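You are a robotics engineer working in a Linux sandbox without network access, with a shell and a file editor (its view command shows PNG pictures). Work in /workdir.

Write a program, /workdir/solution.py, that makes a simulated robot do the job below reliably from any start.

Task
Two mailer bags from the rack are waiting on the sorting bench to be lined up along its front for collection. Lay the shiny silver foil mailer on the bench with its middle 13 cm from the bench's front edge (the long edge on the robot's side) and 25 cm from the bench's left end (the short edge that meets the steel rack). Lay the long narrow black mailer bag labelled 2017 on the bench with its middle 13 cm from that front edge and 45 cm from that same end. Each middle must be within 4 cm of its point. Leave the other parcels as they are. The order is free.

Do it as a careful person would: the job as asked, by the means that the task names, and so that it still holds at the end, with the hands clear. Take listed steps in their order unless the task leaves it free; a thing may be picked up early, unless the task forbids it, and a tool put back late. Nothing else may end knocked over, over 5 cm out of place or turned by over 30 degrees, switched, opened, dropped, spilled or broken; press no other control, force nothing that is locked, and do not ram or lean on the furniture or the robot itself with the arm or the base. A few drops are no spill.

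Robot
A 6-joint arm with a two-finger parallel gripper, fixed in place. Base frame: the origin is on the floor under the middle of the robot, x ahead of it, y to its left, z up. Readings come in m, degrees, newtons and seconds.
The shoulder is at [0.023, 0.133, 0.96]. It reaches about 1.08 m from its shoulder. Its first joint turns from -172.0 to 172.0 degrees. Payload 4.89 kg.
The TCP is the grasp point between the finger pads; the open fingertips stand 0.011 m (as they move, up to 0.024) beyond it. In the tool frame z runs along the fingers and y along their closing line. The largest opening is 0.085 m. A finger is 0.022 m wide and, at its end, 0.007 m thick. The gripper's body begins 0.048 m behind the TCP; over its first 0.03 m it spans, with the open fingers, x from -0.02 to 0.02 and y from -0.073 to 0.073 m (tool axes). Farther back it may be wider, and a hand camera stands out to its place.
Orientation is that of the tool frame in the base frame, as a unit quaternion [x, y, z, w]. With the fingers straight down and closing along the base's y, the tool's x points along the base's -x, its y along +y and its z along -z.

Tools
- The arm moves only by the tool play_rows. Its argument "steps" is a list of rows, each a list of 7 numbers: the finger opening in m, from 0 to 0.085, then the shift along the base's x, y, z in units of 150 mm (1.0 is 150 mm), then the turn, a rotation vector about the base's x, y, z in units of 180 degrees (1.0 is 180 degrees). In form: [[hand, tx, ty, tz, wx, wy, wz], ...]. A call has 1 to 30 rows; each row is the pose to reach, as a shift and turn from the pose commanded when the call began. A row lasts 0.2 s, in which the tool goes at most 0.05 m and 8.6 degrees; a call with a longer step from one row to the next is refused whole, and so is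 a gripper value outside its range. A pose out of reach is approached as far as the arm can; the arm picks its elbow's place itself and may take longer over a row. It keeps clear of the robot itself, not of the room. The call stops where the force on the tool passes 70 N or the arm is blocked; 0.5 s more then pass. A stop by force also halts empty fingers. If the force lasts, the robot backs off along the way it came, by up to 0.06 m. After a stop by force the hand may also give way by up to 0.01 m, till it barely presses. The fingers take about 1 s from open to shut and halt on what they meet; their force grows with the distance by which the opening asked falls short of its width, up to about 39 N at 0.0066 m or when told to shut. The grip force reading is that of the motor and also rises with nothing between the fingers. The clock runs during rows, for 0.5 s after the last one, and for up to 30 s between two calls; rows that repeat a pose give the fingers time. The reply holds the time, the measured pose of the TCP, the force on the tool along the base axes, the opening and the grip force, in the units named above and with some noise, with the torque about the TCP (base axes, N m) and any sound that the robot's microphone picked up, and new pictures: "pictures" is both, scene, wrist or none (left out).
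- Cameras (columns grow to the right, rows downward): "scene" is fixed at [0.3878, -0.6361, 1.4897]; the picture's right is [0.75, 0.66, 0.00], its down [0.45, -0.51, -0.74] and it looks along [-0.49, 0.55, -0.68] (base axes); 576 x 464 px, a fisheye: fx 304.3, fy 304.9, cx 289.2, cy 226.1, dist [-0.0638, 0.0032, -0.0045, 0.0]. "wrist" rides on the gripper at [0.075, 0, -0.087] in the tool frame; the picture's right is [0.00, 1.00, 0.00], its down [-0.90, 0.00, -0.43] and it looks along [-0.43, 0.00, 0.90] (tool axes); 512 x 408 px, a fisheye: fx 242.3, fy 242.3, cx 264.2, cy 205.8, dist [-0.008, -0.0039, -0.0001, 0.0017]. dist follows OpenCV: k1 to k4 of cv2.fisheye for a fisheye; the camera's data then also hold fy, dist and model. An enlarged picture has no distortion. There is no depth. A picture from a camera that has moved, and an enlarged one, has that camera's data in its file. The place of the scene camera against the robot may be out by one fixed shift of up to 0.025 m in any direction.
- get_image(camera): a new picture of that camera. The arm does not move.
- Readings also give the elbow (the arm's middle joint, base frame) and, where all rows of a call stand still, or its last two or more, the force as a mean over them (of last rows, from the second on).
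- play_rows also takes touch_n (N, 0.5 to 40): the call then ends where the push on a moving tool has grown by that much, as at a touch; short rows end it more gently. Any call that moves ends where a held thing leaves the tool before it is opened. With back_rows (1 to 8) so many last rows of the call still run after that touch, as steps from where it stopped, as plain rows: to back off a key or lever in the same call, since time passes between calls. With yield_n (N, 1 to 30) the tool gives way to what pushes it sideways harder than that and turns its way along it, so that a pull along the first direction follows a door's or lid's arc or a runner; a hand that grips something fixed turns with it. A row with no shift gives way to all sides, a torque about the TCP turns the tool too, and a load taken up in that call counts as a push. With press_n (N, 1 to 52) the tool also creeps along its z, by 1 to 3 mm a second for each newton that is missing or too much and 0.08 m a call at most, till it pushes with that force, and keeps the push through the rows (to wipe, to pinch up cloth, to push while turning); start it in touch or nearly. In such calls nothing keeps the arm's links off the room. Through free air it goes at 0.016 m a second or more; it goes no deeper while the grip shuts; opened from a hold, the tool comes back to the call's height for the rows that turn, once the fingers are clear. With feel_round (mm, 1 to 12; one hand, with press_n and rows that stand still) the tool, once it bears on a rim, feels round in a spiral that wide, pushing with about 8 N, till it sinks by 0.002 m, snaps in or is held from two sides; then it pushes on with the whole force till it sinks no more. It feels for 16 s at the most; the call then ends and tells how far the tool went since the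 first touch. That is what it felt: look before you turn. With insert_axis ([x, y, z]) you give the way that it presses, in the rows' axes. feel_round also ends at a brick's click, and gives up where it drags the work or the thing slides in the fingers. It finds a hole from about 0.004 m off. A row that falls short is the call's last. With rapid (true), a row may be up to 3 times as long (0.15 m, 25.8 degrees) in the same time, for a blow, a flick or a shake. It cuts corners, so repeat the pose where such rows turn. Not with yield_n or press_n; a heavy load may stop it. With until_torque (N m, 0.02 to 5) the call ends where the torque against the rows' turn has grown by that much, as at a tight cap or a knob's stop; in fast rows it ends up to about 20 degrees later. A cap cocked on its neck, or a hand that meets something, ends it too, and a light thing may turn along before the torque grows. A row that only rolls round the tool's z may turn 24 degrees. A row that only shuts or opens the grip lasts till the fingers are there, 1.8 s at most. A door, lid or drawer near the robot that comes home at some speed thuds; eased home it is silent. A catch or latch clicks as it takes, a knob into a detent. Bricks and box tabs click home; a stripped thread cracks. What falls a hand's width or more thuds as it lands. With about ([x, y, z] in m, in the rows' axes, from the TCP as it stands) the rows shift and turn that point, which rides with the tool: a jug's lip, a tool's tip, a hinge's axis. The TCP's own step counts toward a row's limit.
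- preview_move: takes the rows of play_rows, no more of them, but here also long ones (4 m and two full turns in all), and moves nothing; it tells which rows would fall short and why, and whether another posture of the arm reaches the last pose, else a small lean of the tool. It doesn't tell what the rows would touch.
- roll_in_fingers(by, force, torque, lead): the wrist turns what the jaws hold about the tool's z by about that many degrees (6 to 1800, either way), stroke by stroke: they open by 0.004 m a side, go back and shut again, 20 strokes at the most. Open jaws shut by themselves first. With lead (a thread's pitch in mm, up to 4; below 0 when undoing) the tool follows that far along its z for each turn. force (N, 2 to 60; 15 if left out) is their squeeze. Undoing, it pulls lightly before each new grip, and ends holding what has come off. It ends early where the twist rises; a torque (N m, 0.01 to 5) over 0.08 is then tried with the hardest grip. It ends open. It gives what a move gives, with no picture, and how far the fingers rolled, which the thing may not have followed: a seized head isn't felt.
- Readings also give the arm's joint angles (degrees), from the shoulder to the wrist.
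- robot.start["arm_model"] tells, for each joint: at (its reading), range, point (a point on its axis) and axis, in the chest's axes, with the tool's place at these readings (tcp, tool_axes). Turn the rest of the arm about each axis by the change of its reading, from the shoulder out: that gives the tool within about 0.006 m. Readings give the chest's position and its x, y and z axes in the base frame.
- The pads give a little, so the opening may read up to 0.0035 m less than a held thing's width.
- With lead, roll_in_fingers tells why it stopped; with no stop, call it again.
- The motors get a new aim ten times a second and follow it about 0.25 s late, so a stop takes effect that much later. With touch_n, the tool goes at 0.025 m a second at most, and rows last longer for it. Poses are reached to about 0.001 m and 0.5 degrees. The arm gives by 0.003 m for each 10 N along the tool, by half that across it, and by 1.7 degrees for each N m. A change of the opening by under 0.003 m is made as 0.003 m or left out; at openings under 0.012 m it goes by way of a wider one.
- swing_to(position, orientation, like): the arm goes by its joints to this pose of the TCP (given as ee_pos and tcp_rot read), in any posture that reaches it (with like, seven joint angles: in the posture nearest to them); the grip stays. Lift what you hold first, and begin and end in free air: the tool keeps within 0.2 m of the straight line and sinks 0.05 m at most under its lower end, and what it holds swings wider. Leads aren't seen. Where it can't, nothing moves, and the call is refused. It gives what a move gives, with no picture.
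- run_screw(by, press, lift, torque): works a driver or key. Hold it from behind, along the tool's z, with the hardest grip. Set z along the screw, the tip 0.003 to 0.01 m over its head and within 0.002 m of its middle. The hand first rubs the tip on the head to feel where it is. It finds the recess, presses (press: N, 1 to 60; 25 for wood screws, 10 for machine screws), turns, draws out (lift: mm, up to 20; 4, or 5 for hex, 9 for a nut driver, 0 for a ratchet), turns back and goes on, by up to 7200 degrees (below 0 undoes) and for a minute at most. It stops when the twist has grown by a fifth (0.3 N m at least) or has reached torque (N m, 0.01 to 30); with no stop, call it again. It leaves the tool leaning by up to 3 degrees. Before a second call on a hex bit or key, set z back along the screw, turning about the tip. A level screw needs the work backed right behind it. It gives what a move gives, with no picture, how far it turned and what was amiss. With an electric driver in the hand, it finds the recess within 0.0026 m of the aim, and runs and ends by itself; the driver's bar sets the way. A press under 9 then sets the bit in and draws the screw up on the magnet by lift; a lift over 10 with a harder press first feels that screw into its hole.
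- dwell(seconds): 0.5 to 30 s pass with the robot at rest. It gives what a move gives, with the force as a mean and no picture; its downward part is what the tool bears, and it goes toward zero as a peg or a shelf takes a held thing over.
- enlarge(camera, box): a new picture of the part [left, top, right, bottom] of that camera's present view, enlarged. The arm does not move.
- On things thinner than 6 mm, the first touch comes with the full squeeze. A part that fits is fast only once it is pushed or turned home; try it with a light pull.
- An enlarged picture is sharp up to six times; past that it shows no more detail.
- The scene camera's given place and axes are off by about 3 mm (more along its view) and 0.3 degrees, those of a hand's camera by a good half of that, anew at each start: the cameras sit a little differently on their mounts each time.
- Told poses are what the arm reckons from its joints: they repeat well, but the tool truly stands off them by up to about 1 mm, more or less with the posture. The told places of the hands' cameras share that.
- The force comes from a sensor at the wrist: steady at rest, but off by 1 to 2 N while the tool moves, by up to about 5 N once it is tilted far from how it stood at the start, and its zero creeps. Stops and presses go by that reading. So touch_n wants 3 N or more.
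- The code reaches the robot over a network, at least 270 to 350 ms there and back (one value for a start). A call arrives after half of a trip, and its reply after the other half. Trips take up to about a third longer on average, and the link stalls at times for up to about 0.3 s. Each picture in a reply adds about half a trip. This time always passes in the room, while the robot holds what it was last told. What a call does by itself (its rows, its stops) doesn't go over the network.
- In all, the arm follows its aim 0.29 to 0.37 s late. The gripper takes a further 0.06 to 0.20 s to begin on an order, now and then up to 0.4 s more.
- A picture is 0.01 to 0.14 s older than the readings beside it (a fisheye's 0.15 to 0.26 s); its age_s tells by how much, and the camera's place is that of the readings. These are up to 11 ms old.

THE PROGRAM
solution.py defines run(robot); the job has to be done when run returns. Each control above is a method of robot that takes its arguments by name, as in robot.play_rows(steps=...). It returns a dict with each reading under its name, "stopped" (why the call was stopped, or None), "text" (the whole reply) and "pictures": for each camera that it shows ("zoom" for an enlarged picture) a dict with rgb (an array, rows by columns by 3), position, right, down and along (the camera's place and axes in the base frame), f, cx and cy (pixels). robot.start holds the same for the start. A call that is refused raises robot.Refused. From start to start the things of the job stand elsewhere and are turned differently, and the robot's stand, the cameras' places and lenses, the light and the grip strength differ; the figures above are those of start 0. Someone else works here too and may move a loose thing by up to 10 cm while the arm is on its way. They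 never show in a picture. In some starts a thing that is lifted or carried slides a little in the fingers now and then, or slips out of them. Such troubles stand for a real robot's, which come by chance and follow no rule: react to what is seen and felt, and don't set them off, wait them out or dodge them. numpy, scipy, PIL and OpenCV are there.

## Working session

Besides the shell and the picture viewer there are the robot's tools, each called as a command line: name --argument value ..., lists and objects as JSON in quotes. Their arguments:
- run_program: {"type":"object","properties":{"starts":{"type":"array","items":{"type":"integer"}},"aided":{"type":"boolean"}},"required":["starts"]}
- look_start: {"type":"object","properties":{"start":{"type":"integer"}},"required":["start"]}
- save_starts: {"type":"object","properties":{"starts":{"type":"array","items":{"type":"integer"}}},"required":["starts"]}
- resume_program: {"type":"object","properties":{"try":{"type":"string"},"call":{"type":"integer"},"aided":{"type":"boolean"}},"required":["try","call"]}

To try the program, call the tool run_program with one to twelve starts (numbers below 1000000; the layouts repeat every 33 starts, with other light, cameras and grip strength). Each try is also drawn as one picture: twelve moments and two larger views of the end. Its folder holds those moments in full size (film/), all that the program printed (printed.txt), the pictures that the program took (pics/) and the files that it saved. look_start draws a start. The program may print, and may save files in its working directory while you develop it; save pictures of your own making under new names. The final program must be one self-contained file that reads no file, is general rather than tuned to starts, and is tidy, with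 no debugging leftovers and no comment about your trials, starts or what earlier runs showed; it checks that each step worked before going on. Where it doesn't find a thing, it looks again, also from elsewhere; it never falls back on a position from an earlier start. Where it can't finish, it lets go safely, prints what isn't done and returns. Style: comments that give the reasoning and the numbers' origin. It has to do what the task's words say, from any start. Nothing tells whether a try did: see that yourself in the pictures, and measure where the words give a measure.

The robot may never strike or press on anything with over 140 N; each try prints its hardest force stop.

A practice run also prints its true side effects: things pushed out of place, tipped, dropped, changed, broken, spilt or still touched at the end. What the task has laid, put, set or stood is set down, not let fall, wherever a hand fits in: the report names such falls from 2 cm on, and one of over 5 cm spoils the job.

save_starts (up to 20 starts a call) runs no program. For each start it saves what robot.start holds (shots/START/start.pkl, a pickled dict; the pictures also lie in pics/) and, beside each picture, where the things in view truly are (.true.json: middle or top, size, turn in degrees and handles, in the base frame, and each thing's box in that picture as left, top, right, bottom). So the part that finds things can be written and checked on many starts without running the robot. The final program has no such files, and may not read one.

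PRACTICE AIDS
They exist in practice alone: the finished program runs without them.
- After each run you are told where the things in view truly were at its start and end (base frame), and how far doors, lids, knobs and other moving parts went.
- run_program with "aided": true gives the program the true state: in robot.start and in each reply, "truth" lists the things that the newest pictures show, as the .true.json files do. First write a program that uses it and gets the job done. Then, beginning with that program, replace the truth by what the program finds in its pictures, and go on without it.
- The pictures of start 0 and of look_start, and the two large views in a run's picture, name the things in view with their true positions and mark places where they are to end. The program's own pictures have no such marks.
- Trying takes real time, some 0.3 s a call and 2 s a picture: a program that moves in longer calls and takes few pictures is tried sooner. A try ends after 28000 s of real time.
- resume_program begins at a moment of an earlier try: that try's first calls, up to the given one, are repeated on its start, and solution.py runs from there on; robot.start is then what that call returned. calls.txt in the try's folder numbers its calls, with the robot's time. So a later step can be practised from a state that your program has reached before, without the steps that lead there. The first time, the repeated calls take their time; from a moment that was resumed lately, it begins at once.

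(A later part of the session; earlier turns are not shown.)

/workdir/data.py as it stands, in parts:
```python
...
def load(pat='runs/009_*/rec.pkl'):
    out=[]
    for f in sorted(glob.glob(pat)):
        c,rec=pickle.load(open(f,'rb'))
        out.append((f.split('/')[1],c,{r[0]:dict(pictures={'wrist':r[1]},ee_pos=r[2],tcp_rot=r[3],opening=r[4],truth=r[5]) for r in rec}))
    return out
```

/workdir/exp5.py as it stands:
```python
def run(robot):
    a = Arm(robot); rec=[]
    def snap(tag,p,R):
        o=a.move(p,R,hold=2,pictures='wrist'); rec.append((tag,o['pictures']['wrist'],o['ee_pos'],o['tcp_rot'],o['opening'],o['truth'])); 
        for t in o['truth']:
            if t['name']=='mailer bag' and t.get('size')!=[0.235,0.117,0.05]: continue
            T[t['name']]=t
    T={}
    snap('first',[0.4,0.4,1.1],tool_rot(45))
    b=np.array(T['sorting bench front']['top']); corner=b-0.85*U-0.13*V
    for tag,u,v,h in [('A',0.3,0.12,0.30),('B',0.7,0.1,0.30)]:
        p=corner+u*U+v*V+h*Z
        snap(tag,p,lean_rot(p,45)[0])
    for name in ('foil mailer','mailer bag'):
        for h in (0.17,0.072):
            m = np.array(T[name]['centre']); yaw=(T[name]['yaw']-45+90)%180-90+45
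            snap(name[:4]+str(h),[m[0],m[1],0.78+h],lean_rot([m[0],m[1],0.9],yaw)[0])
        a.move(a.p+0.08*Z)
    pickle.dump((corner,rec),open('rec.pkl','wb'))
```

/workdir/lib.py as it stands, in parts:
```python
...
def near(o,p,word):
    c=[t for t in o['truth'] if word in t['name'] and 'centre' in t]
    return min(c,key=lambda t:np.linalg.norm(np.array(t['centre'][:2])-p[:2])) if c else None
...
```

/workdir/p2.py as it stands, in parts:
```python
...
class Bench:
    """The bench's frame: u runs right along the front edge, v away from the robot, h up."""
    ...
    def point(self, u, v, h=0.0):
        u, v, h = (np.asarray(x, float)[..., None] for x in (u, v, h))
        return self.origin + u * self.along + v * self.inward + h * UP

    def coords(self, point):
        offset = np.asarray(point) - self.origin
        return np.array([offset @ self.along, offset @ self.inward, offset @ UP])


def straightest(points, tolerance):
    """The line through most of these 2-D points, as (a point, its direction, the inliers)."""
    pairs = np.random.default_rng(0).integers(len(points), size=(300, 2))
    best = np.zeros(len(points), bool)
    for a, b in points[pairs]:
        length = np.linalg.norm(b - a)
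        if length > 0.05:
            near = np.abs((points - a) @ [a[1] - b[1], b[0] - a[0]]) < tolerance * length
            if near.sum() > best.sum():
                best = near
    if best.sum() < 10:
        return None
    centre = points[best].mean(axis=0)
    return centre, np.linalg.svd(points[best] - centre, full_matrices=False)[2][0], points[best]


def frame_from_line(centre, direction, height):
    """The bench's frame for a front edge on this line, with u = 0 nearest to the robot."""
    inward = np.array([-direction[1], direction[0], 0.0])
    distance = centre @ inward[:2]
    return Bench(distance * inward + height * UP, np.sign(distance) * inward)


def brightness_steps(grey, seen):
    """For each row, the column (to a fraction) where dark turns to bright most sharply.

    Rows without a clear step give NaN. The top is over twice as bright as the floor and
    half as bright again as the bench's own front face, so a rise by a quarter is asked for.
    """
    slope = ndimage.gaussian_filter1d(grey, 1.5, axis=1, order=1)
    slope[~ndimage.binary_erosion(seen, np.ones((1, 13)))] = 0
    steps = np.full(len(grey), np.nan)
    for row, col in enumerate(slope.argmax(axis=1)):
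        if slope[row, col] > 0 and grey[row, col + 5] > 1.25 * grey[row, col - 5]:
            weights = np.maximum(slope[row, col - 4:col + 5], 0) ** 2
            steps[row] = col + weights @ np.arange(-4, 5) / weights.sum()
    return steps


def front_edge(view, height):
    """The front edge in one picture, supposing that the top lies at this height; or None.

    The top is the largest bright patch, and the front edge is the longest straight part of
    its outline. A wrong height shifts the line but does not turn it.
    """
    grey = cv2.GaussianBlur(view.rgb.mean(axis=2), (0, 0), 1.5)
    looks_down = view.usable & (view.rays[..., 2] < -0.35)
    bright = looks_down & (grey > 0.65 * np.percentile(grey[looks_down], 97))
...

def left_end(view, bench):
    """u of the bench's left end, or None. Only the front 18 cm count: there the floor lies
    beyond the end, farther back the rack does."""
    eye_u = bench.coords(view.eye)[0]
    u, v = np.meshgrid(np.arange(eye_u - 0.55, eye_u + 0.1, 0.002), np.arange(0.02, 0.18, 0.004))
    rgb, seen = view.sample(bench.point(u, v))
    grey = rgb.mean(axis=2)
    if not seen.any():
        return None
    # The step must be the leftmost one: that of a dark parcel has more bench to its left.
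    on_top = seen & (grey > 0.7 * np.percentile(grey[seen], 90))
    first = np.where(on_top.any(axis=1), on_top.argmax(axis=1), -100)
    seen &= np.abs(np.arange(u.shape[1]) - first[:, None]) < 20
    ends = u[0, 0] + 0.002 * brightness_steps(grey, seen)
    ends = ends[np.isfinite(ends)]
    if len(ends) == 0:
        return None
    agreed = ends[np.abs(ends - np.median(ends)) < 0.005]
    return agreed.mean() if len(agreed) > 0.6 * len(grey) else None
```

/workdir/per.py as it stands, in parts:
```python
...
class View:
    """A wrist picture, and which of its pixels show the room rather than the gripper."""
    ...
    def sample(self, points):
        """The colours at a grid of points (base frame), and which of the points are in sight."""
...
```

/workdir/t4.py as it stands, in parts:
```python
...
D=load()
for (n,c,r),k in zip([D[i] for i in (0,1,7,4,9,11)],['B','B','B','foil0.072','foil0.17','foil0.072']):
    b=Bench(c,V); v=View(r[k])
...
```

View /workdir/pics/a.png

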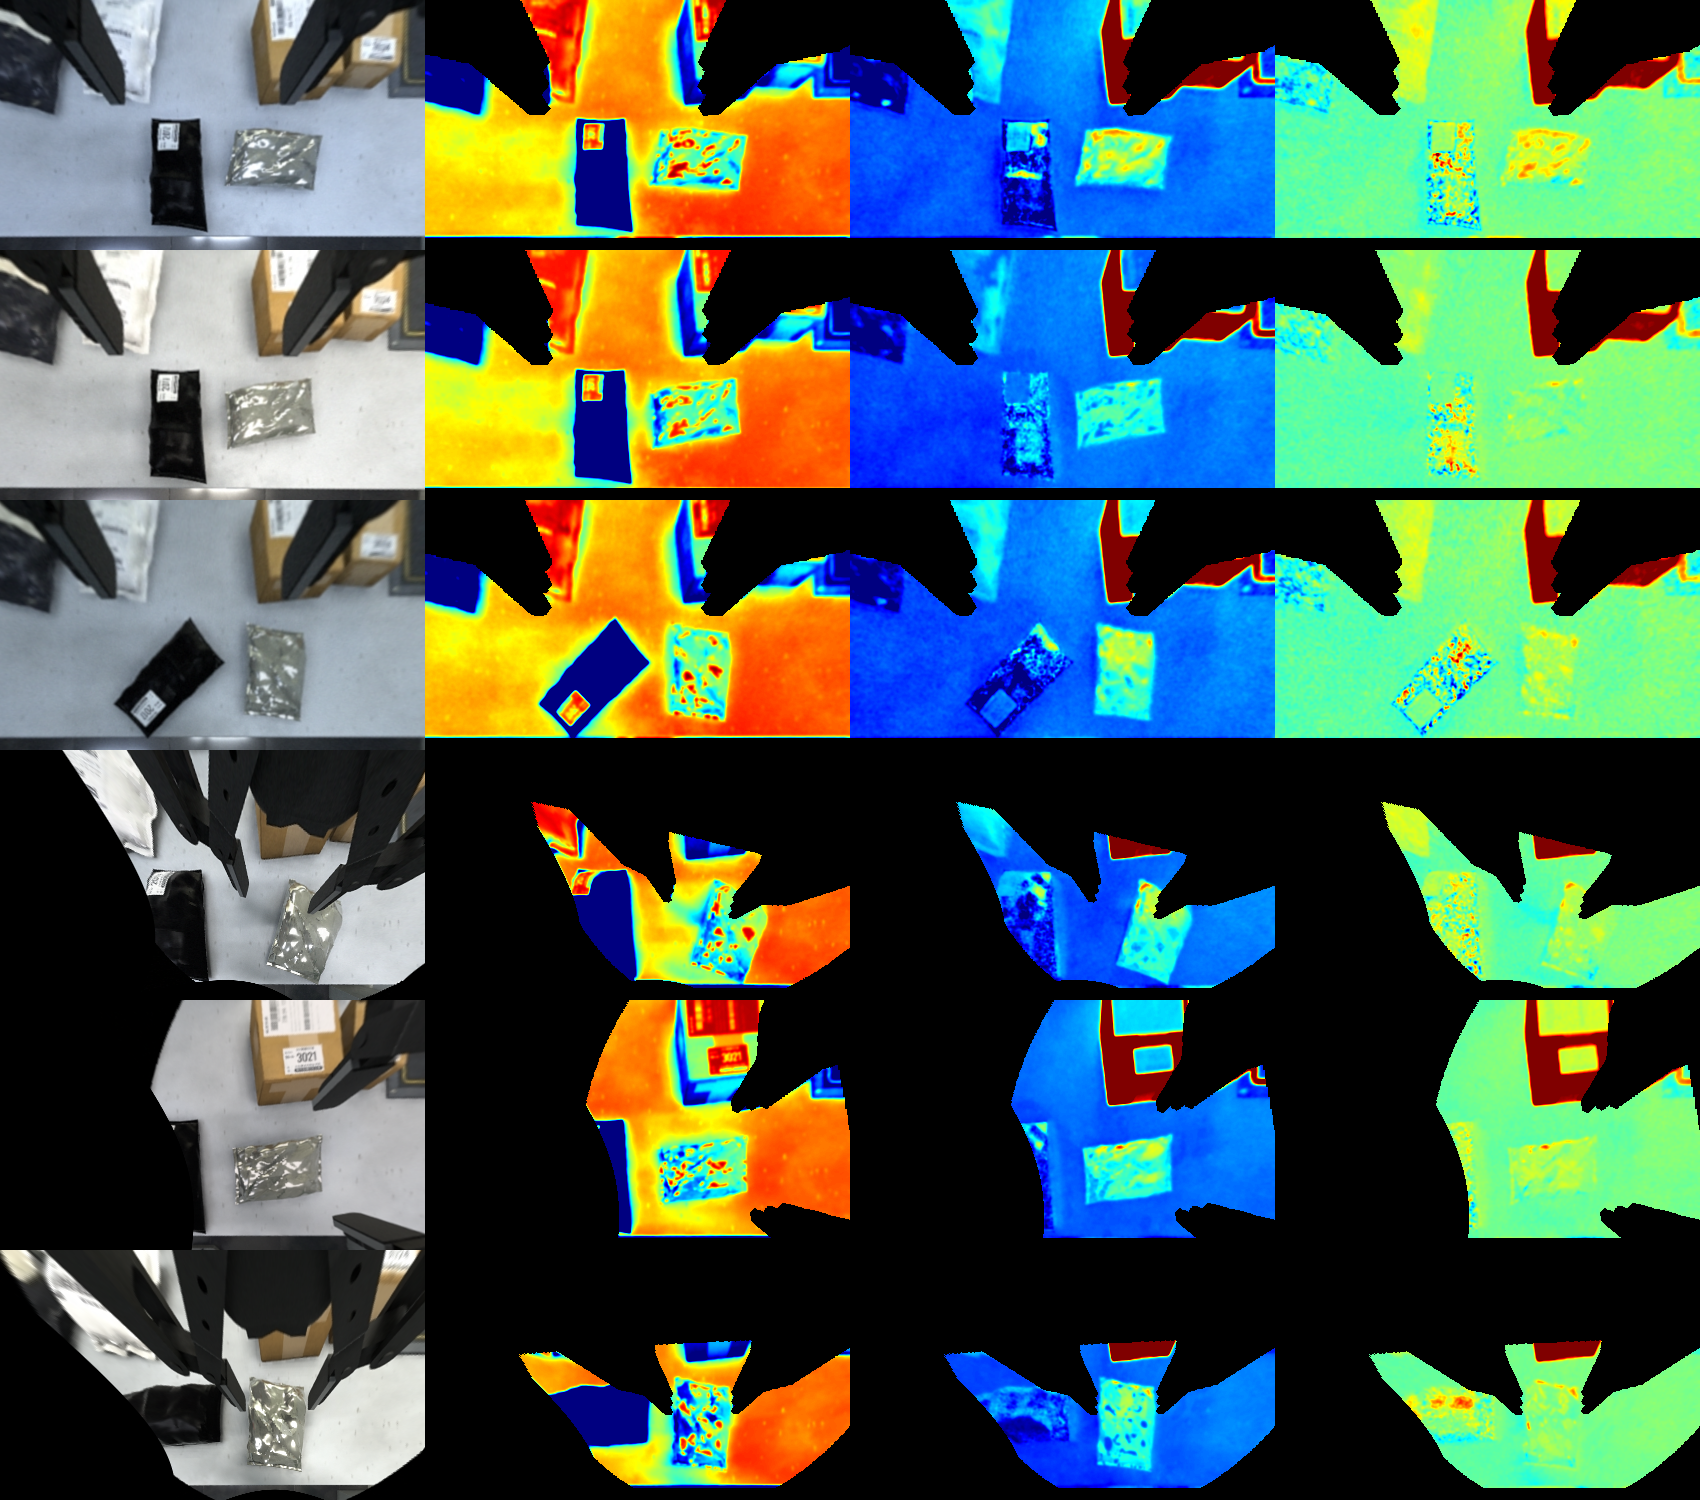

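```bash
cd /workdir; python3 - <<'E'
s=open('p2.py').read()
a=s.index('def front_edge'); b=s.index('def left_end')
s=s[:a]+'''def rough_edge(view, height):
    """The bench's frame from one picture, supposing the top to lie at this height; or None.

    The top is the largest bright patch, and the front edge is the longest straight part of
    its outline. A wrong height shifts that line but does not turn it.
    """
    grey = cv2.GaussianBlur(view.rgb.mean(axis=2), (0, 0), 1.5)
    looks_down = view.usable & (view.rays[..., 2] < -0.35)
    bright = looks_down & (grey > 0.65 * np.percentile(grey[looks_down], 97))
    labels, count = ndimage.label(ndimage.binary_opening(bright, iterations=3))
    if count == 0:
        return None
    top = labels == 1 + np.bincount(labels.ravel())[1:].argmax()
    outline = top & ~ndimage.binary_erosion(top) & ndimage.binary_erosion(looks_down, iterations=5)
    rays = view.rays[outline]
    line = straightest((view.eye + rays * (height - view.eye[2]) / rays[:, 2:])[:, :2], 0.006)
    # Half a metre rules out the lamps' reflections in the floor and the parcels' sides.
    if line is None or np.ptp(line[2] @ line[1]) < 0.5:
        return None
    return frame_from_line(line[0], line[1], height)


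def exact_edge(view, rough):
    """The same, to a fraction of a pixel, from above, where the edge stands against the floor."""
    u, v = np.meshgrid(np.arange(-0.35, 0.35, 0.004), np.arange(-0.06, 0.06, 0.001), indexing="ij")
    u += rough.coords(view.eye)[0]
    rgb, seen = view.sample(rough.point(u, v))
    steps = brightness_steps(rgb.mean(axis=2), seen)
    found = np.isfinite(steps)
    line = straightest(rough.point(u[found, 0], v[0, 0] + 0.001 * steps[found])[:, :2], 0.0015)
    if line is None or len(line[2]) < 50:
        return None
    return frame_from_line(line[0], line[1], rough.origin[2])


def edge_height(views, rough):
    """The height at which two views put the front edge on the same line; or None."""
    edges = [exact_edge(view, rough) for view in views]
    if any(edge is None for edge in edges) or edges[0].inward @ edges[1].inward < 0.9995:
        return None
    # Seen along the edge, each view gives a ray: v = offset + slope * (z - supposed height).
    offsets = [-edge.coords(views[0].eye)[1] for edge in edges]
    eyes = [edge.coords(view.eye) for edge, view in zip(edges, views)]
    slopes = [eye[1] / eye[2] for eye in eyes]
    if abs(slopes[0] - slopes[1]) < 0.15:
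        return None
    return rough.origin[2] + (offsets[1] - offsets[0]) / (slopes[0] - slopes[1])


'''+s[b:]
s=s.replace('''    pairs = np.random''','''    if len(points) < 10:
        return None
    pairs = np.random''')
s=s.replace('''The top is over twice as bright as the floor and
    half as bright again as the bench's own front face, so a rise by a quarter is asked for.''','''The top is over twice as bright as the floor, except
    where a lamp is mirrored in it; a rise by a quarter is asked for.''')
open('p2.py','w').write(s)
E
cat > p3.py <<'E'


# ---------------------------------------------------------------- the mailers

CELL = 0.0025       # m per cell of a top view
SEAM = 0.015        # height of a lying mailer's seam, which is its outline from above


@dataclass
class Mailer:
    name: str
    length: float
    width: float
    goal: tuple                 # (u, v) in the bench's frame
    spot: np.ndarray = None     # (u, v) of its middle, as last seen
    turn: float = 0.0           # its long axis, degrees anticlockwise from v
    laid: bool = False


def disc(radius):
    size = 2 * round(radius / CELL) + 1
    return cv2.getStructuringElement(cv2.MORPH_ELLIPSE, (size, size))


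def morph(mask, operation, radius):
    return cv2.morphologyEx(mask.astype(np.uint8), operation, disc(radius)) > 0


class TopView:
    """The front of the bench as one picture shows it, from straight above, sorted by material."""

    def __init__(self, view, bench):
        eye = bench.coords(view.eye)
        self.u, self.v = np.meshgrid(np.arange(eye[0] - 0.55, eye[0] + 0.55, CELL),
                                     np.arange(-0.1, 0.5, CELL))
        rgb, seen = view.sample(bench.point(self.u, self.v, SEAM))
        # Where a ray goes on past the top's edge, the dark floor would pass for black film.
        onward = eye[2] / (eye[2] - SEAM)
        on_top = np.minimum(eye[0] + (self.u - eye[0]) * onward, eye[1] + (self.v - eye[1]) * onward)
        self.seen = seen & (on_top > 0.006)

        # Log ratios to the bare top's colour, so that exposure and colour cast drop out.
        # Bare top is what is smooth and among the brighter cells of the front strip.
        colour = np.log(cv2.GaussianBlur(rgb, (0, 0), 0.8) + 5)
        light = colour.mean(axis=2)
        grain = np.sqrt(cv2.GaussianBlur((light - cv2.GaussianBlur(light, (0, 0), 2)) ** 2, (0, 0), 2))
        strip = self.seen & (self.v < 0.3)
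        if strip.sum() < 1000:
            self.seen[:] = False
            self.black = self.foil = self.white = self.seen
            return
        bare = strip & (light > np.percentile(light[strip], 90) - 0.35)
        bare &= grain <= np.median(grain[bare])
        red, green, blue = np.moveaxis(colour - np.median(colour[bare], axis=0), -1, 0)
        light = (red + green + blue) / 3
        yellow = (red + green) / 2 - blue

        # Black film has a tenth of the top's brightness; the foil's darkest creases have a
        # third and are narrow. Filling the holes adds the label and the glints.
        dark = morph(self.seen & (light < -1.1), cv2.MORPH_OPEN, 0.005)
        self.black = ndimage.binary_fill_holes(morph(dark, cv2.MORPH_CLOSE, 0.005)) & self.seen
        self.white = self.black & (light > -0.4)

        # The foil mirrors the room: darker and warmer than the bluish top (yellow 0.07 to 0.2),
        # and crinkled all over. A shadow is darker too, but neither warm nor crinkled. Card is
        # far redder, the white bag is brighter and the mint bag greener.
        card = morph(self.seen & (red - green > 0.13) & (yellow > 0.3), cv2.MORPH_OPEN, 0.005)
        card = ndimage.binary_fill_holes(card)
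        other = morph(self.black | card | ~self.seen, cv2.MORPH_DILATE, 0.005)
        warm = yellow - 0.06 * light > 0.055
        crinkled = (grain > 0.035) & (yellow - 0.06 * light > 0.025)
        foil = (warm | crinkled) & (light < -0.08) & (red - green > -0.05) & ~other
        self.foil = morph(morph(foil, cv2.MORPH_CLOSE, 0.0075), cv2.MORPH_OPEN, 0.0075) & self.seen
        self.dbg = light, yellow, red - green, grain

    def outline(self, mailer, turn, grown=0.0):
        """A kernel that is 1 inside the mailer's outline and 0 outside, with a soft rim."""
        steps = np.arange(-68, 69) * CELL
        u, v = np.meshgrid(steps, steps)
        sin, cos = np.sin(np.radians(turn)), np.cos(np.radians(turn))
        inside = np.minimum(mailer.length / 2 - np.abs(v * cos - u * sin),
                            mailer.width / 2 - np.abs(u * cos + v * sin))
        return np.clip(0.5 + (inside + grown) / 0.015, 0, 1).astype(np.float32)

    def find(self, mailer, near=None):
        """Fit the mailer's outline to the cells of its material.

        Cells out of sight count neither way, so a finger in front of it or an end over the
        bench's edge does not shift the fit. The same material in a ring round the outline
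        counts against it, which rules out the wider black bag, the mat and the scale.
        """
        material = self.foil if mailer.name == FOIL else self.black
        cells = material.astype(np.float32)
        votes = cells - 0.6 * (self.seen & ~material).astype(np.float32)
        allowed = (self.v > 0) & (self.v < 0.32)      # farther back is out of the arm's reach
        if near is not None:
            allowed &= np.hypot(self.u - near[0], self.v - near[1]) < 0.2

        def fit(turn):
            inside = self.outline(mailer, turn)
            ring = self.outline(mailer, turn, 0.035) - self.outline(mailer, turn, 0.012)
            score = (cv2.filter2D(votes, -1, inside, borderType=cv2.BORDER_CONSTANT)
                     - cv2.filter2D(cells, -1, ring, borderType=cv2.BORDER_CONSTANT)) / inside.sum()
            score[~allowed] = -1
            cell = np.unravel_index(score.argmax(), score.shape)
            return score[cell], turn, cell

        coarse = max(fit(turn) for turn in range(-90, 90, 12))
        score, turn, cell = max(fit(coarse[1] + change) for change in range(-6, 7, 2))
        inside = self.outline(mailer, turn)

        def share(mask):
            total = cv2.filter2D(mask.astype(np.float32), -1, inside, borderType=cv2.BORDER_CONSTANT)
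            return float(total[cell] / inside.sum())

        return Sighting(np.array([self.u[cell], self.v[cell]]), turn, float(score),
                        share(self.seen), share(material), share(self.white))


@dataclass
class Sighting:
    spot: np.ndarray
    turn: float
    score: float
    seen: float         # shares of the outline: in sight,
    filled: float       # of the right material,
    label: float        # and white on black

FOIL='foil'
E
cat p1.py p2.py p3.py > per.py; cat > t5.py <<'E'
from per import *; from data import *
import time
V=np.array([1,1,0])/2**.5
M=[Mailer('foil',0.2,0.12,(0.25,0.13)),Mailer('black',0.235,0.117,(0.45,0.13))]
ims=[]
for n,c,r in load():
    b=Bench(c,V); T={}
    for k in r:
        for t in r[k]['truth']:
            if t['name']=='foil mailer': T['foil']=t
            if t.get('size')==[0.235,0.117,0.05]: T['black']=t
        if k=='first': continue
        t0=time.time(); tv=TopView(View(r[k]),b); out=''
        for m in M:
            if k[:4] in('foil','mail') and (k[:4]=='foil')!=(m.name=='foil'): continue
            s=tv.find(m); tt=T[m.name]
            e=(s.spot-b.coords(tt['centre'])[:2])*1000; et=(s.turn-(tt['yaw']-45)+90)%180-90
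            out+=f' {m.name} e({e[0]:.0f},{e[1]:.0f},{et:.0f}) sc{s.score:.2f} sn{s.seen:.2f} fl{s.filled:.2f} lb{s.label:.2f} |'
        print(n[4:],k,out,round(time.time()-t0,1))
        if k in('B','foil0.072'):
            im=View(r[k]).sample(b.point(tv.u,tv.v,0.015))[0][...,::-1].astype(np.uint8).copy()
            for mk,col in((tv.foil,(0,255,255)),(tv.black,(0,0,255))):
                cv2.drawContours(im,cv2.findContours(mk.astype(np.uint8),cv2.RETR_LIST,cv2.CHAIN_APPROX_NONE)[0],-1,col,1)
            ims.append(cv2.resize(im[::-1],(440,240)))
cv2.imwrite('pics/a.png',np.vstack([np.hstack(ims[i:i+4]) for i in range(0,len(ims),4)]))
E
python3 t5.py
```

```text
start0 A  foil e(-7,5,2) sc0.47 sn0.54 fl0.50 lb0.00 | black e(-6,-14,2) sc0.55 sn0.97 fl0.71 lb0.00 | 0.5
start0 B  foil e(-2,2,-2) sc0.66 sn1.00 fl0.79 lb0.00 | black e(-1,-19,4) sc0.45 sn0.95 fl0.64 lb0.00 | 0.5
start0 foil0.17  foil e(3,2,-2) sc0.67 sn1.00 fl0.80 lb0.00 | 0.2
start0 foil0.072  foil e(6,2,-2) sc0.60 sn0.98 fl0.75 lb0.00 | 0.3
start0 mail0.17  black e(-4,-19,4) sc0.48 sn0.94 fl0.65 lb0.00 | 0.3
start0 mail0.072  black e(-2,-41,8) sc0.47 sn0.81 fl0.60 lb0.00 | 0.3
start1 A  foil e(-11,-5,-2) sc0.53 sn0.59 fl0.55 lb0.00 | black e(-5,-21,2) sc0.56 sn0.94 fl0.70 lb0.00 | 0.5
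start1 B  foil e(-0,-3,-2) sc0.69 sn1.00 fl0.81 lb0.00 | black e(-2,-24,4) sc0.47 sn0.93 fl0.64 lb0.00 | 0.5
start1 foil0.17  foil e(-0,-0,-2) sc0.69 sn1.00 fl0.80 lb0.00 | 0.2
start1 foil0.072  foil e(-5,-3,-4) sc0.61 sn0.97 fl0.74 lb0.00 | 0.3
start1 mail0.17  black e(-4,-19,2) sc0.50 sn0.94 fl0.67 lb0.00 | 0.3
start1 mail0.072  black e(-3,-41,8) sc0.51 sn0.81 fl0.62 lb0.00 | 0.3
start11 A  foil e(-22,0,0) sc0.48 sn0.66 fl0.55 lb0.00 | black e(-6,-8,1) sc0.67 sn1.00 fl0.79 lb0.11 | 0.5
start11 B  foil e(-3,-5,-2) sc0.71 sn1.00 fl0.82 lb0.00 | black e(0,-8,3) sc0.49 sn1.00 fl0.68 lb0.00 | 0.5
start11 foil0.17  foil e(-1,-5,-2) sc0.67 sn1.00 fl0.79 lb0.00 | 0.3
start11 foil0.072  foil e(-1,-7,-2) sc0.61 sn0.99 fl0.75 lb0.00 | 0.3
start11 mail0.17  black e(-6,-6,3) sc0.48 sn1.00 fl0.67 lb0.00 | 0.3
start11 mail0.072  black e(-3,-6,1) sc0.50 sn0.99 fl0.69 lb0.00 | 0.3
start13 A  foil e(-7,-0,-1) sc0.54 sn0.62 fl0.57 lb0.00 | black e(-2,-21,2) sc0.54 sn0.94 fl0.69 lb0.00 | 0.5
start13 B  foil e(-4,-0,-3) sc0.71 sn1.00 fl0.82 lb0.00 | black e(-1,-24,4) sc0.46 sn0.93 fl0.64 lb0.00 | 0.5
start13 foil0.17  foil e(-3,2,-3) sc0.72 sn1.00 fl0.82 lb0.00 | 0.3
start13 foil0.072  foil e(1,2,-3) sc0.59 sn0.98 fl0.74 lb0.00 | 0.3
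start13 mail0.17  black e(-2,-19,2) sc0.47 sn0.94 fl0.65 lb0.00 | 0.3
start13 mail0.072  black e(-3,-39,8) sc0.50 sn0.82 fl0.62 lb0.00 | 0.3
start15 A  foil e(-14,11,0) sc0.55 sn0.66 fl0.59 lb0.00 | black e(-0,-16,2) sc0.60 sn0.96 fl0.74 lb0.00 | 0.5
start15 B  foil e(2,-2,-2) sc0.75 sn1.00 fl0.85 lb0.00 | black e(-2,-14,4) sc0.51 sn0.97 fl0.68 lb0.00 | 0.5
start15 foil0.17  foil e(2,-2,-2) sc0.69 sn1.00 fl0.81 lb0.00 | 0.3
start15 foil0.072  foil e(-9,6,-1) sc0.56 sn0.84 fl0.67 lb0.00 | 0.3
start15 mail0.17  black e(-2,-14,2) sc0.52 sn0.96 fl0.69 lb0.00 | 0.3
start15 mail0.072  black e(-5,-36,8) sc0.53 sn0.83 fl0.64 lb0.00 | 0.3
start21 A  foil e(-18,3,-4) sc0.37 sn0.64 fl0.47 lb0.00 | black e(-6,-4,3) sc0.49 sn0.99 fl0.68 lb0.00 | 0.5
start21 B  foil e(0,-5,-2) sc0.68 sn1.00 fl0.80 lb0.00 | black e(-1,-12,3) sc0.50 sn0.98 fl0.68 lb0.00 | 0.5
start21 foil0.17  foil e(-0,-5,-2) sc0.68 sn1.00 fl0.80 lb0.00 | 0.2
start21 foil0.072  foil e(-2,-10,-4) sc0.67 sn0.99 fl0.79 lb0.00 | 0.2
start21 mail0.17  black e(2,-12,3) sc0.49 sn0.98 fl0.68 lb0.00 | 0.2
start21 mail0.072  black e(6,-19,5) sc0.51 sn0.93 fl0.67 lb0.00 | 0.2
start25 A  foil e(-17,1,0) sc0.44 sn0.64 fl0.52 lb0.00 | black e(-2,-18,2) sc0.59 sn0.91 fl0.71 lb0.00 | 0.5
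start25 B  foil e(3,-1,-2) sc0.74 sn1.00 fl0.83 lb0.00 | black e(-2,-15,4) sc0.51 sn0.92 fl0.66 lb0.00 | 0.5
start25 foil0.17  foil e(4,-4,-2) sc0.73 sn1.00 fl0.83 lb0.00 | 0.3
start25 foil0.072  foil e(3,-4,-2) sc0.68 sn0.99 fl0.80 lb0.00 | 0.3
start25 mail0.17  black e(-2,-18,4) sc0.56 sn0.90 fl0.68 lb0.00 | 0.3
start25 mail0.072  black e(-2,-40,8) sc0.54 sn0.78 fl0.63 lb0.00 | 0.3
start27 A  foil e(-12,0,0) sc0.33 sn0.57 fl0.42 lb0.00 | black e(0,-6,4) sc0.49 sn0.99 fl0.68 lb0.00 | 0.5
start27 B  foil e(-1,0,-2) sc0.67 sn1.00 fl0.80 lb0.00 | black e(-1,-6,2) sc0.48 sn0.99 fl0.67 lb0.00 | 0.5
start27 foil0.17  foil e(-1,0,-2) sc0.71 sn1.00 fl0.82 lb0.00 | 0.3
start27 foil0.072  foil e(-33,22,-3) sc0.57 sn0.87 fl0.68 lb0.00 | 0.3
start27 mail0.17  black e(-1,-8,4) sc0.48 sn0.99 fl0.67 lb0.00 | 0.3
start27 mail0.072  black e(2,-3,2) sc0.52 sn0.99 fl0.69 lb0.00 | 0.3
start3 A  foil e(-24,3,3) sc0.45 sn0.55 fl0.49 lb0.00 | black e(-3,-11,2) sc0.59 sn0.98 fl0.74 lb0.00 | 0.5
start3 B  foil e(-1,0,-1) sc0.74 sn1.00 fl0.84 lb0.00 | black e(-3,-14,4) sc0.49 sn0.97 fl0.67 lb0.00 | 0.5
start3 foil0.17  foil e(-1,0,-1) sc0.71 sn1.00 fl0.82 lb0.00 | 0.2
start3 foil0.072  foil e(-0,3,-1) sc0.70 sn0.99 fl0.81 lb0.00 | 0.2
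start3 mail0.17  black e(-3,-16,2) sc0.50 sn0.95 fl0.67 lb0.00 | 0.2
start3 mail0.072  black e(-4,-34,8) sc0.52 sn0.84 fl0.64 lb0.00 | 0.2
start5 A  foil e(-13,-6,-6) sc0.29 sn0.51 fl0.37 lb0.00 | black e(-1,-16,2) sc0.57 sn0.96 fl0.71 lb0.00 | 0.4
start5 B  foil e(0,-3,0) sc0.77 sn1.00 fl0.86 lb0.00 | black e(-3,-19,4) sc0.48 sn0.95 fl0.66 lb0.00 | 0.4
start5 foil0.17  foil e(-6,-6,-2) sc0.70 sn1.00 fl0.81 lb0.00 | 0.2
start5 foil0.072  foil e(-2,-3,0) sc0.68 sn0.99 fl0.80 lb0.00 | 0.2
start5 mail0.17  black e(-4,-19,4) sc0.51 sn0.94 fl0.67 lb0.00 | 0.2
start5 mail0.072  black e(-3,-39,8) sc0.54 sn0.82 fl0.64 lb0.00 | 0.2
start6 A  foil e(-5,-1,-3) sc0.47 sn0.54 fl0.50 lb0.00 | black e(-3,-19,2) sc0.54 sn0.94 fl0.69 lb0.00 | 0.4
start6 B  foil e(-1,1,-1) sc0.69 sn1.00 fl0.81 lb0.00 | black e(1,-24,4) sc0.45 sn0.93 fl0.63 lb0.00 | 0.4
start6 foil0.17  foil e(-0,1,-1) sc0.67 sn1.00 fl0.79 lb0.00 | 0.2
start6 foil0.072  foil e(-1,1,-1) sc0.60 sn0.99 fl0.75 lb0.00 | 0.3
start6 mail0.17  black e(-2,-21,4) sc0.45 sn0.93 fl0.63 lb0.00 | 0.3
start6 mail0.072  black e(-2,-49,8) sc0.47 sn0.78 fl0.59 lb0.00 | 0.3
start7 A  foil e(-24,-1,0) sc0.45 sn0.68 fl0.54 lb0.00 | black e(-4,-7,1) sc0.67 sn1.00 fl0.80 lb0.11 | 0.5
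start7 B  foil e(-2,-1,-2) sc0.70 sn1.00 fl0.81 lb0.00 | black e(0,-7,1) sc0.50 sn1.00 fl0.69 lb0.00 | 0.5
start7 foil0.17  foil e(2,-1,-2) sc0.68 sn1.00 fl0.80 lb0.00 | 0.3
start7 foil0.072  foil e(2,-4,-2) sc0.65 sn0.99 fl0.78 lb0.00 | 0.2
start7 mail0.17  black e(-3,-7,1) sc0.46 sn1.00 fl0.66 lb0.00 | 0.3
start7 mail0.072  black e(1,-9,-1) sc0.50 sn0.98 fl0.68 lb0.00 | 0.2
```

View /workdir/pics/a.png

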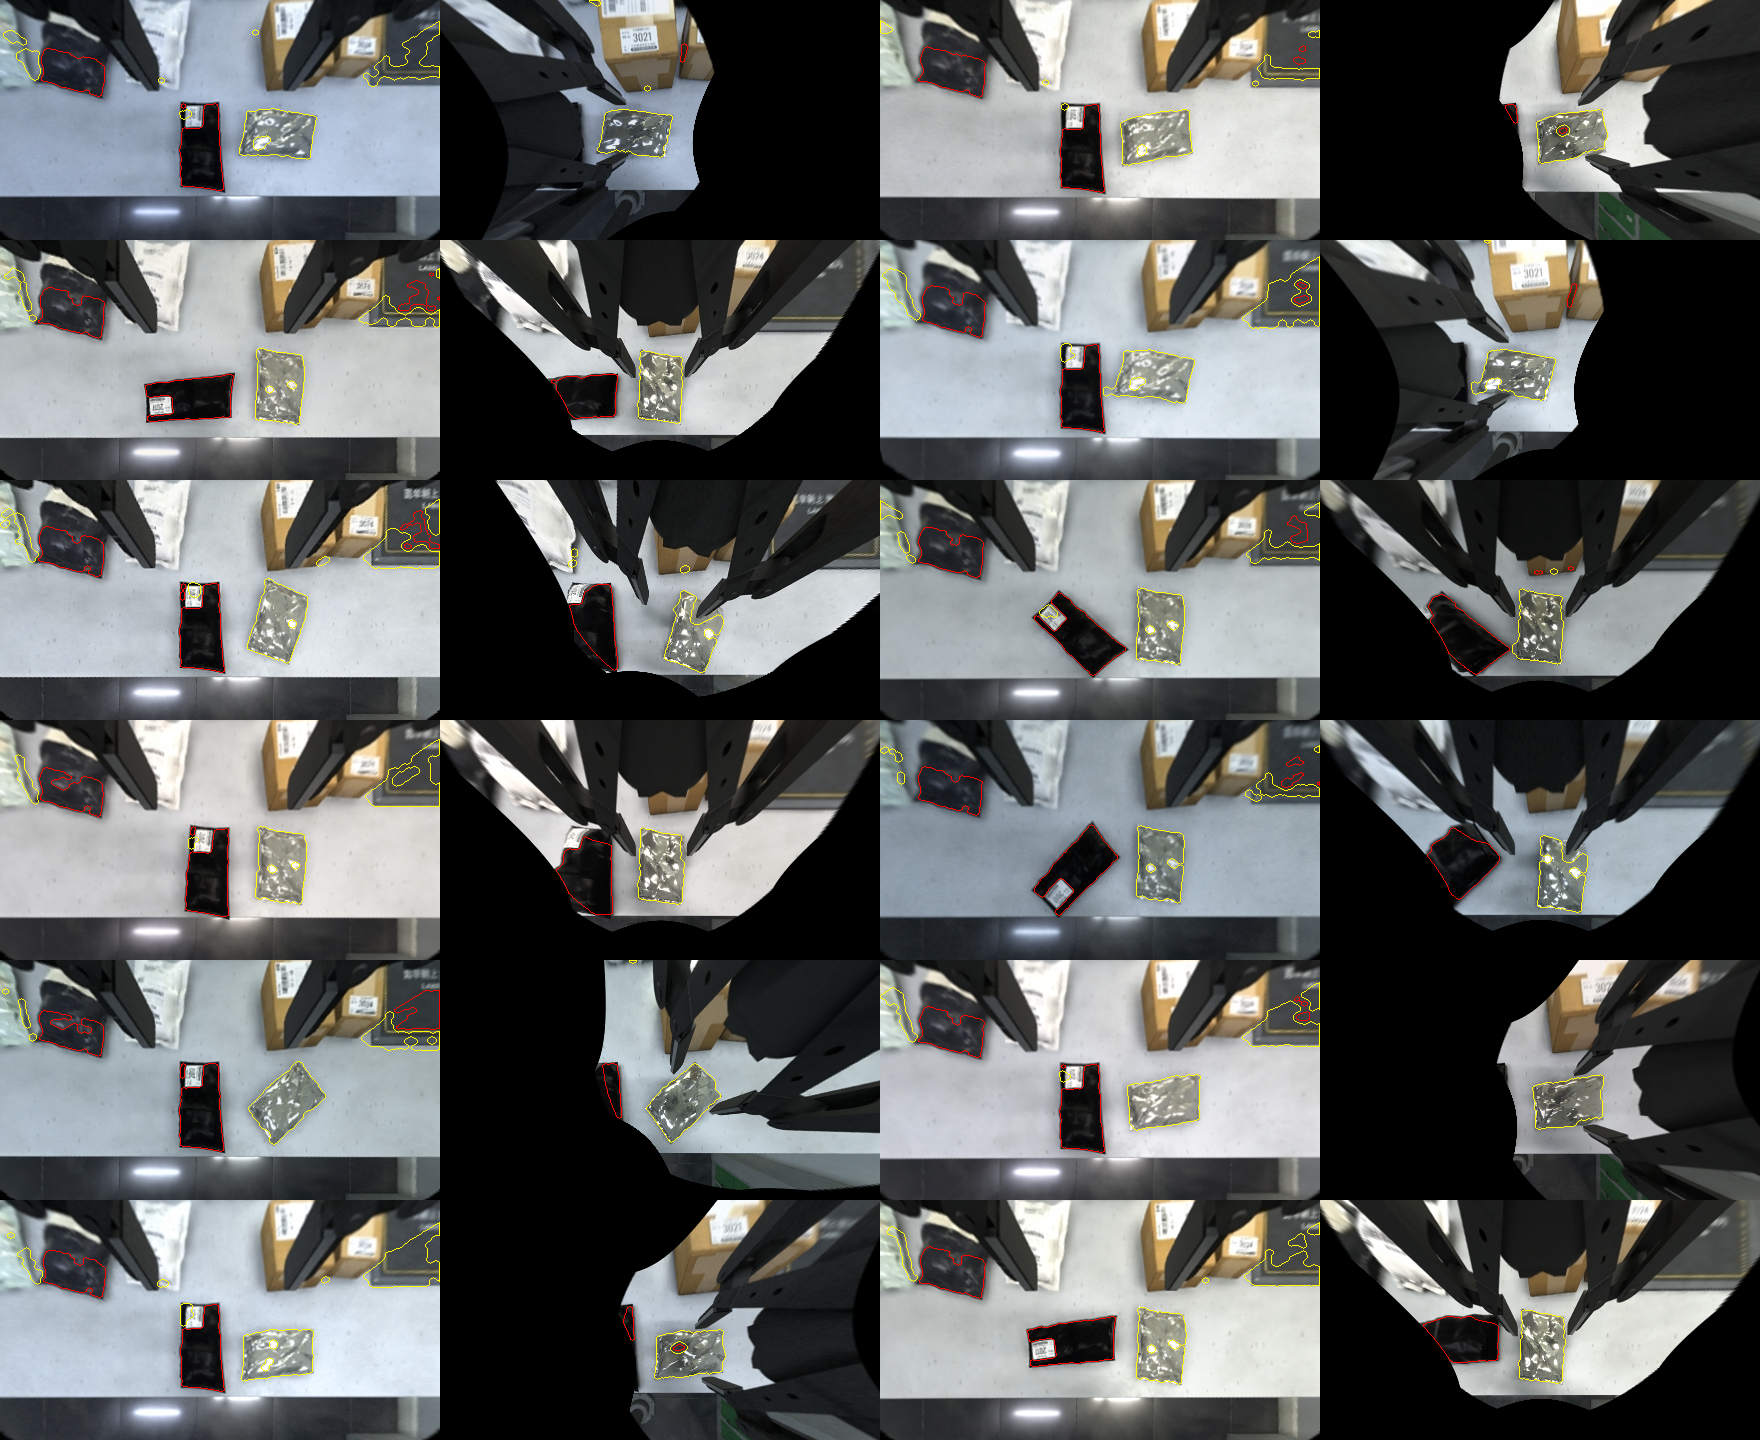

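```bash
cd /workdir; python3 - <<'E'
s=open('p3.py').read()
s=s.replace('''class TopView:''','''def made_whole(mask):
    """Each patch of about a mailer's size (0.027 m2) replaced by its convex hull, which adds
    a label, the glints and the waist that a pinch leaves."""
    whole = mask.astype(np.uint8)
    for contour in cv2.findContours(whole, cv2.RETR_EXTERNAL, cv2.CHAIN_APPROX_SIMPLE)[0]:
        hull = cv2.convexHull(contour)
        if cv2.contourArea(hull) * CELL ** 2 < 0.033:
            cv2.fillConvexPoly(whole, hull, 1)
    return whole > 0


class TopView:''')
s=s.replace('''        self.black = ndimage.binary_fill_holes(morph(dark, cv2.MORPH_CLOSE, 0.005)) & self.seen
        self.white = self.black & (light > -0.4)
''','''        dark |= ndimage.binary_propagation(dark, mask=self.seen & (light < -0.9)) & morph(dark, cv2.MORPH_DILATE, 0.0)
        self.black = made_whole(dark) & self.seen
        self.white = self.seen & (light > -0.1)
''').replace('''        dark |= ndimage.binary_propagation(dark, mask=self.seen & (light < -0.9)) & morph(dark, cv2.MORPH_DILATE, 0.0)
''','')
s=s.replace("other = morph(self.black | card | ~self.seen, cv2.MORPH_DILATE, 0.005)","other = morph(morph(dark, cv2.MORPH_OPEN, 0.0125) | card | ~self.seen, cv2.MORPH_DILATE, 0.005)")
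s=s.replace("(light < -0.08) & (red","(light < -0.08) & (light > -0.75) & (red")
s=s.replace("self.foil = morph(morph(foil, cv2.MORPH_CLOSE, 0.0075), cv2.MORPH_OPEN, 0.0075) & self.seen","foil = morph(morph(foil, cv2.MORPH_CLOSE, 0.0075), cv2.MORPH_OPEN, 0.0125)\n        self.foil = made_whole(foil) & self.seen")
s=s.replace("votes = cells - 0.6 * (self.seen & ~material).astype(np.float32)","votes = np.where(material, 1, np.where(self.seen, -0.8, -0.1)).astype(np.float32)")
s=s.replace("share(self.white))","share(self.white & material))")
open('p3.py','w').write(s)
E
sed -i "s/Mailer('foil',0.2,0.12/Mailer('foil',0.185,0.11/; s/Mailer('black',0.235,0.117/Mailer('black',0.225,0.102/" t5.py
cat p1.py p2.py p3.py > per.py; python3 t5.py | cut -c1-130 | awk 'NR<=42'
```

```text
start0 A  foil e(-9,5,2) sc0.53 sn0.56 fl0.54 lb0.05 | black e(-6,4,2) sc0.88 sn1.00 fl0.94 lb0.09 | 0.5
start0 B  foil e(0,-0,-2) sc0.89 sn1.00 fl0.94 lb0.22 | black e(1,-1,2) sc0.70 sn1.00 fl0.83 lb0.03 | 0.4
start0 foil0.17  foil e(3,2,-2) sc0.85 sn1.00 fl0.92 lb0.06 | 0.2
start0 foil0.072  foil e(6,2,-2) sc0.78 sn0.99 fl0.88 lb0.08 | 0.2
start0 mail0.17  black e(-1,-1,2) sc0.74 sn1.00 fl0.85 lb0.03 | 0.2
start0 mail0.072  black e(1,-29,4) sc0.65 sn0.90 fl0.77 lb0.02 | 0.2
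start1 A  foil e(-21,-5,0) sc0.61 sn0.66 fl0.63 lb0.03 | black e(-7,-1,2) sc0.87 sn1.00 fl0.93 lb0.08 | 0.4
start1 B  foil e(-0,-3,-2) sc0.89 sn1.00 fl0.94 lb0.11 | black e(1,-4,0) sc0.71 sn1.00 fl0.84 lb0.03 | 0.5
start1 foil0.17  foil e(-0,-3,2) sc0.72 sn1.00 fl0.84 lb0.04 | 0.3
start1 foil0.072  foil e(-2,2,0) sc0.30 sn1.00 fl0.61 lb0.02 | 0.2
start1 mail0.17  black e(-1,-1,2) sc0.85 sn1.00 fl0.92 lb0.07 | 0.2
start1 mail0.072  black e(-3,-31,4) sc0.68 sn0.89 fl0.78 lb0.02 | 0.2
start11 A  foil e(-29,0,0) sc0.62 sn0.74 fl0.67 lb0.08 | black e(-6,-8,1) sc0.88 sn1.00 fl0.94 lb0.11 | 0.5
start11 B  foil e(-3,-5,-2) sc0.90 sn1.00 fl0.94 lb0.10 | black e(-2,-8,3) sc0.87 sn1.00 fl0.93 lb0.07 | 0.5
start11 foil0.17  foil e(-1,-5,-2) sc0.87 sn1.00 fl0.93 lb0.07 | 0.3
start11 foil0.072  foil e(1,-7,-4) sc0.72 sn1.00 fl0.84 lb0.08 | 0.3
start11 mail0.17  black e(-9,-6,1) sc0.89 sn1.00 fl0.94 lb0.05 | 0.3
start11 mail0.072  black e(-3,-6,1) sc0.90 sn1.00 fl0.94 lb0.03 | 0.3
start13 A  foil e(-17,-0,1) sc0.63 sn0.68 fl0.65 lb0.06 | black e(-2,-4,4) sc0.79 sn1.00 fl0.89 lb0.07 | 0.5
start13 B  foil e(-1,-3,-1) sc0.93 sn1.00 fl0.96 lb0.18 | black e(2,-4,0) sc0.70 sn1.00 fl0.83 lb0.03 | 0.4
start13 foil0.17  foil e(-0,2,-3) sc0.91 sn1.00 fl0.95 lb0.06 | 0.3
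start13 foil0.072  foil e(6,5,-5) sc0.74 sn0.99 fl0.85 lb0.08 | 0.2
start13 mail0.17  black e(0,-6,2) sc0.72 sn1.00 fl0.84 lb0.03 | 0.3
start13 mail0.072  black e(-1,-29,4) sc0.67 sn0.90 fl0.78 lb0.02 | 0.3
start15 A  foil e(-19,8,0) sc0.67 sn0.72 fl0.70 lb0.06 | black e(-3,1,4) sc0.90 sn1.00 fl0.96 lb0.08 | 0.5
start15 B  foil e(2,-4,-4) sc0.92 sn1.00 fl0.95 lb0.12 | black e(0,-4,2) sc0.77 sn1.00 fl0.87 lb0.03 | 0.5
start15 foil0.17  foil e(2,-2,-2) sc0.89 sn1.00 fl0.94 lb0.05 | 0.3
start15 foil0.072  foil e(-11,3,-1) sc0.75 sn0.85 fl0.81 lb0.08 | 0.3
start15 mail0.17  black e(-2,1,2) sc0.89 sn1.00 fl0.94 lb0.06 | 0.3
start15 mail0.072  black e(-2,-26,4) sc0.70 sn0.91 fl0.80 lb0.02 | 0.3
start21 A  foil e(-28,0,-4) sc0.60 sn0.74 fl0.66 lb0.12 | black e(-9,-2,3) sc0.90 sn1.00 fl0.94 lb0.11 | 0.5
start21 B  foil e(-2,-5,-2) sc0.89 sn1.00 fl0.94 lb0.13 | black e(-3,-7,3) sc0.87 sn1.00 fl0.93 lb0.05 | 0.5
start21 foil0.17  foil e(-3,-5,-4) sc0.89 sn1.00 fl0.94 lb0.08 | 0.3
start21 foil0.072  foil e(0,-7,-10) sc0.78 sn0.98 fl0.87 lb0.09 | 0.3
start21 mail0.17  black e(-1,-4,1) sc0.76 sn1.00 fl0.87 lb0.04 | 0.3
start21 mail0.072  black e(1,-7,1) sc0.72 sn0.99 fl0.84 lb0.01 | 0.3
start25 A  foil e(-22,1,-2) sc0.63 sn0.69 fl0.66 lb0.09 | black e(-2,-8,4) sc0.83 sn0.97 fl0.90 lb0.08 | 0.5
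start25 B  foil e(3,-4,-4) sc0.91 sn1.00 fl0.95 lb0.12 | black e(1,-8,2) sc0.74 sn0.97 fl0.84 lb0.03 | 0.4
start25 foil0.17  foil e(4,-4,-2) sc0.93 sn1.00 fl0.96 lb0.06 | 0.3
start25 foil0.072  foil e(6,-6,-4) sc0.79 sn0.98 fl0.88 lb0.08 | 0.2
start25 mail0.17  black e(-2,-5,2) sc0.88 sn0.97 fl0.92 lb0.06 | 0.2
start25 mail0.072  black e(-2,-25,2) sc0.72 sn0.88 fl0.80 lb0.02 | 0.2
```

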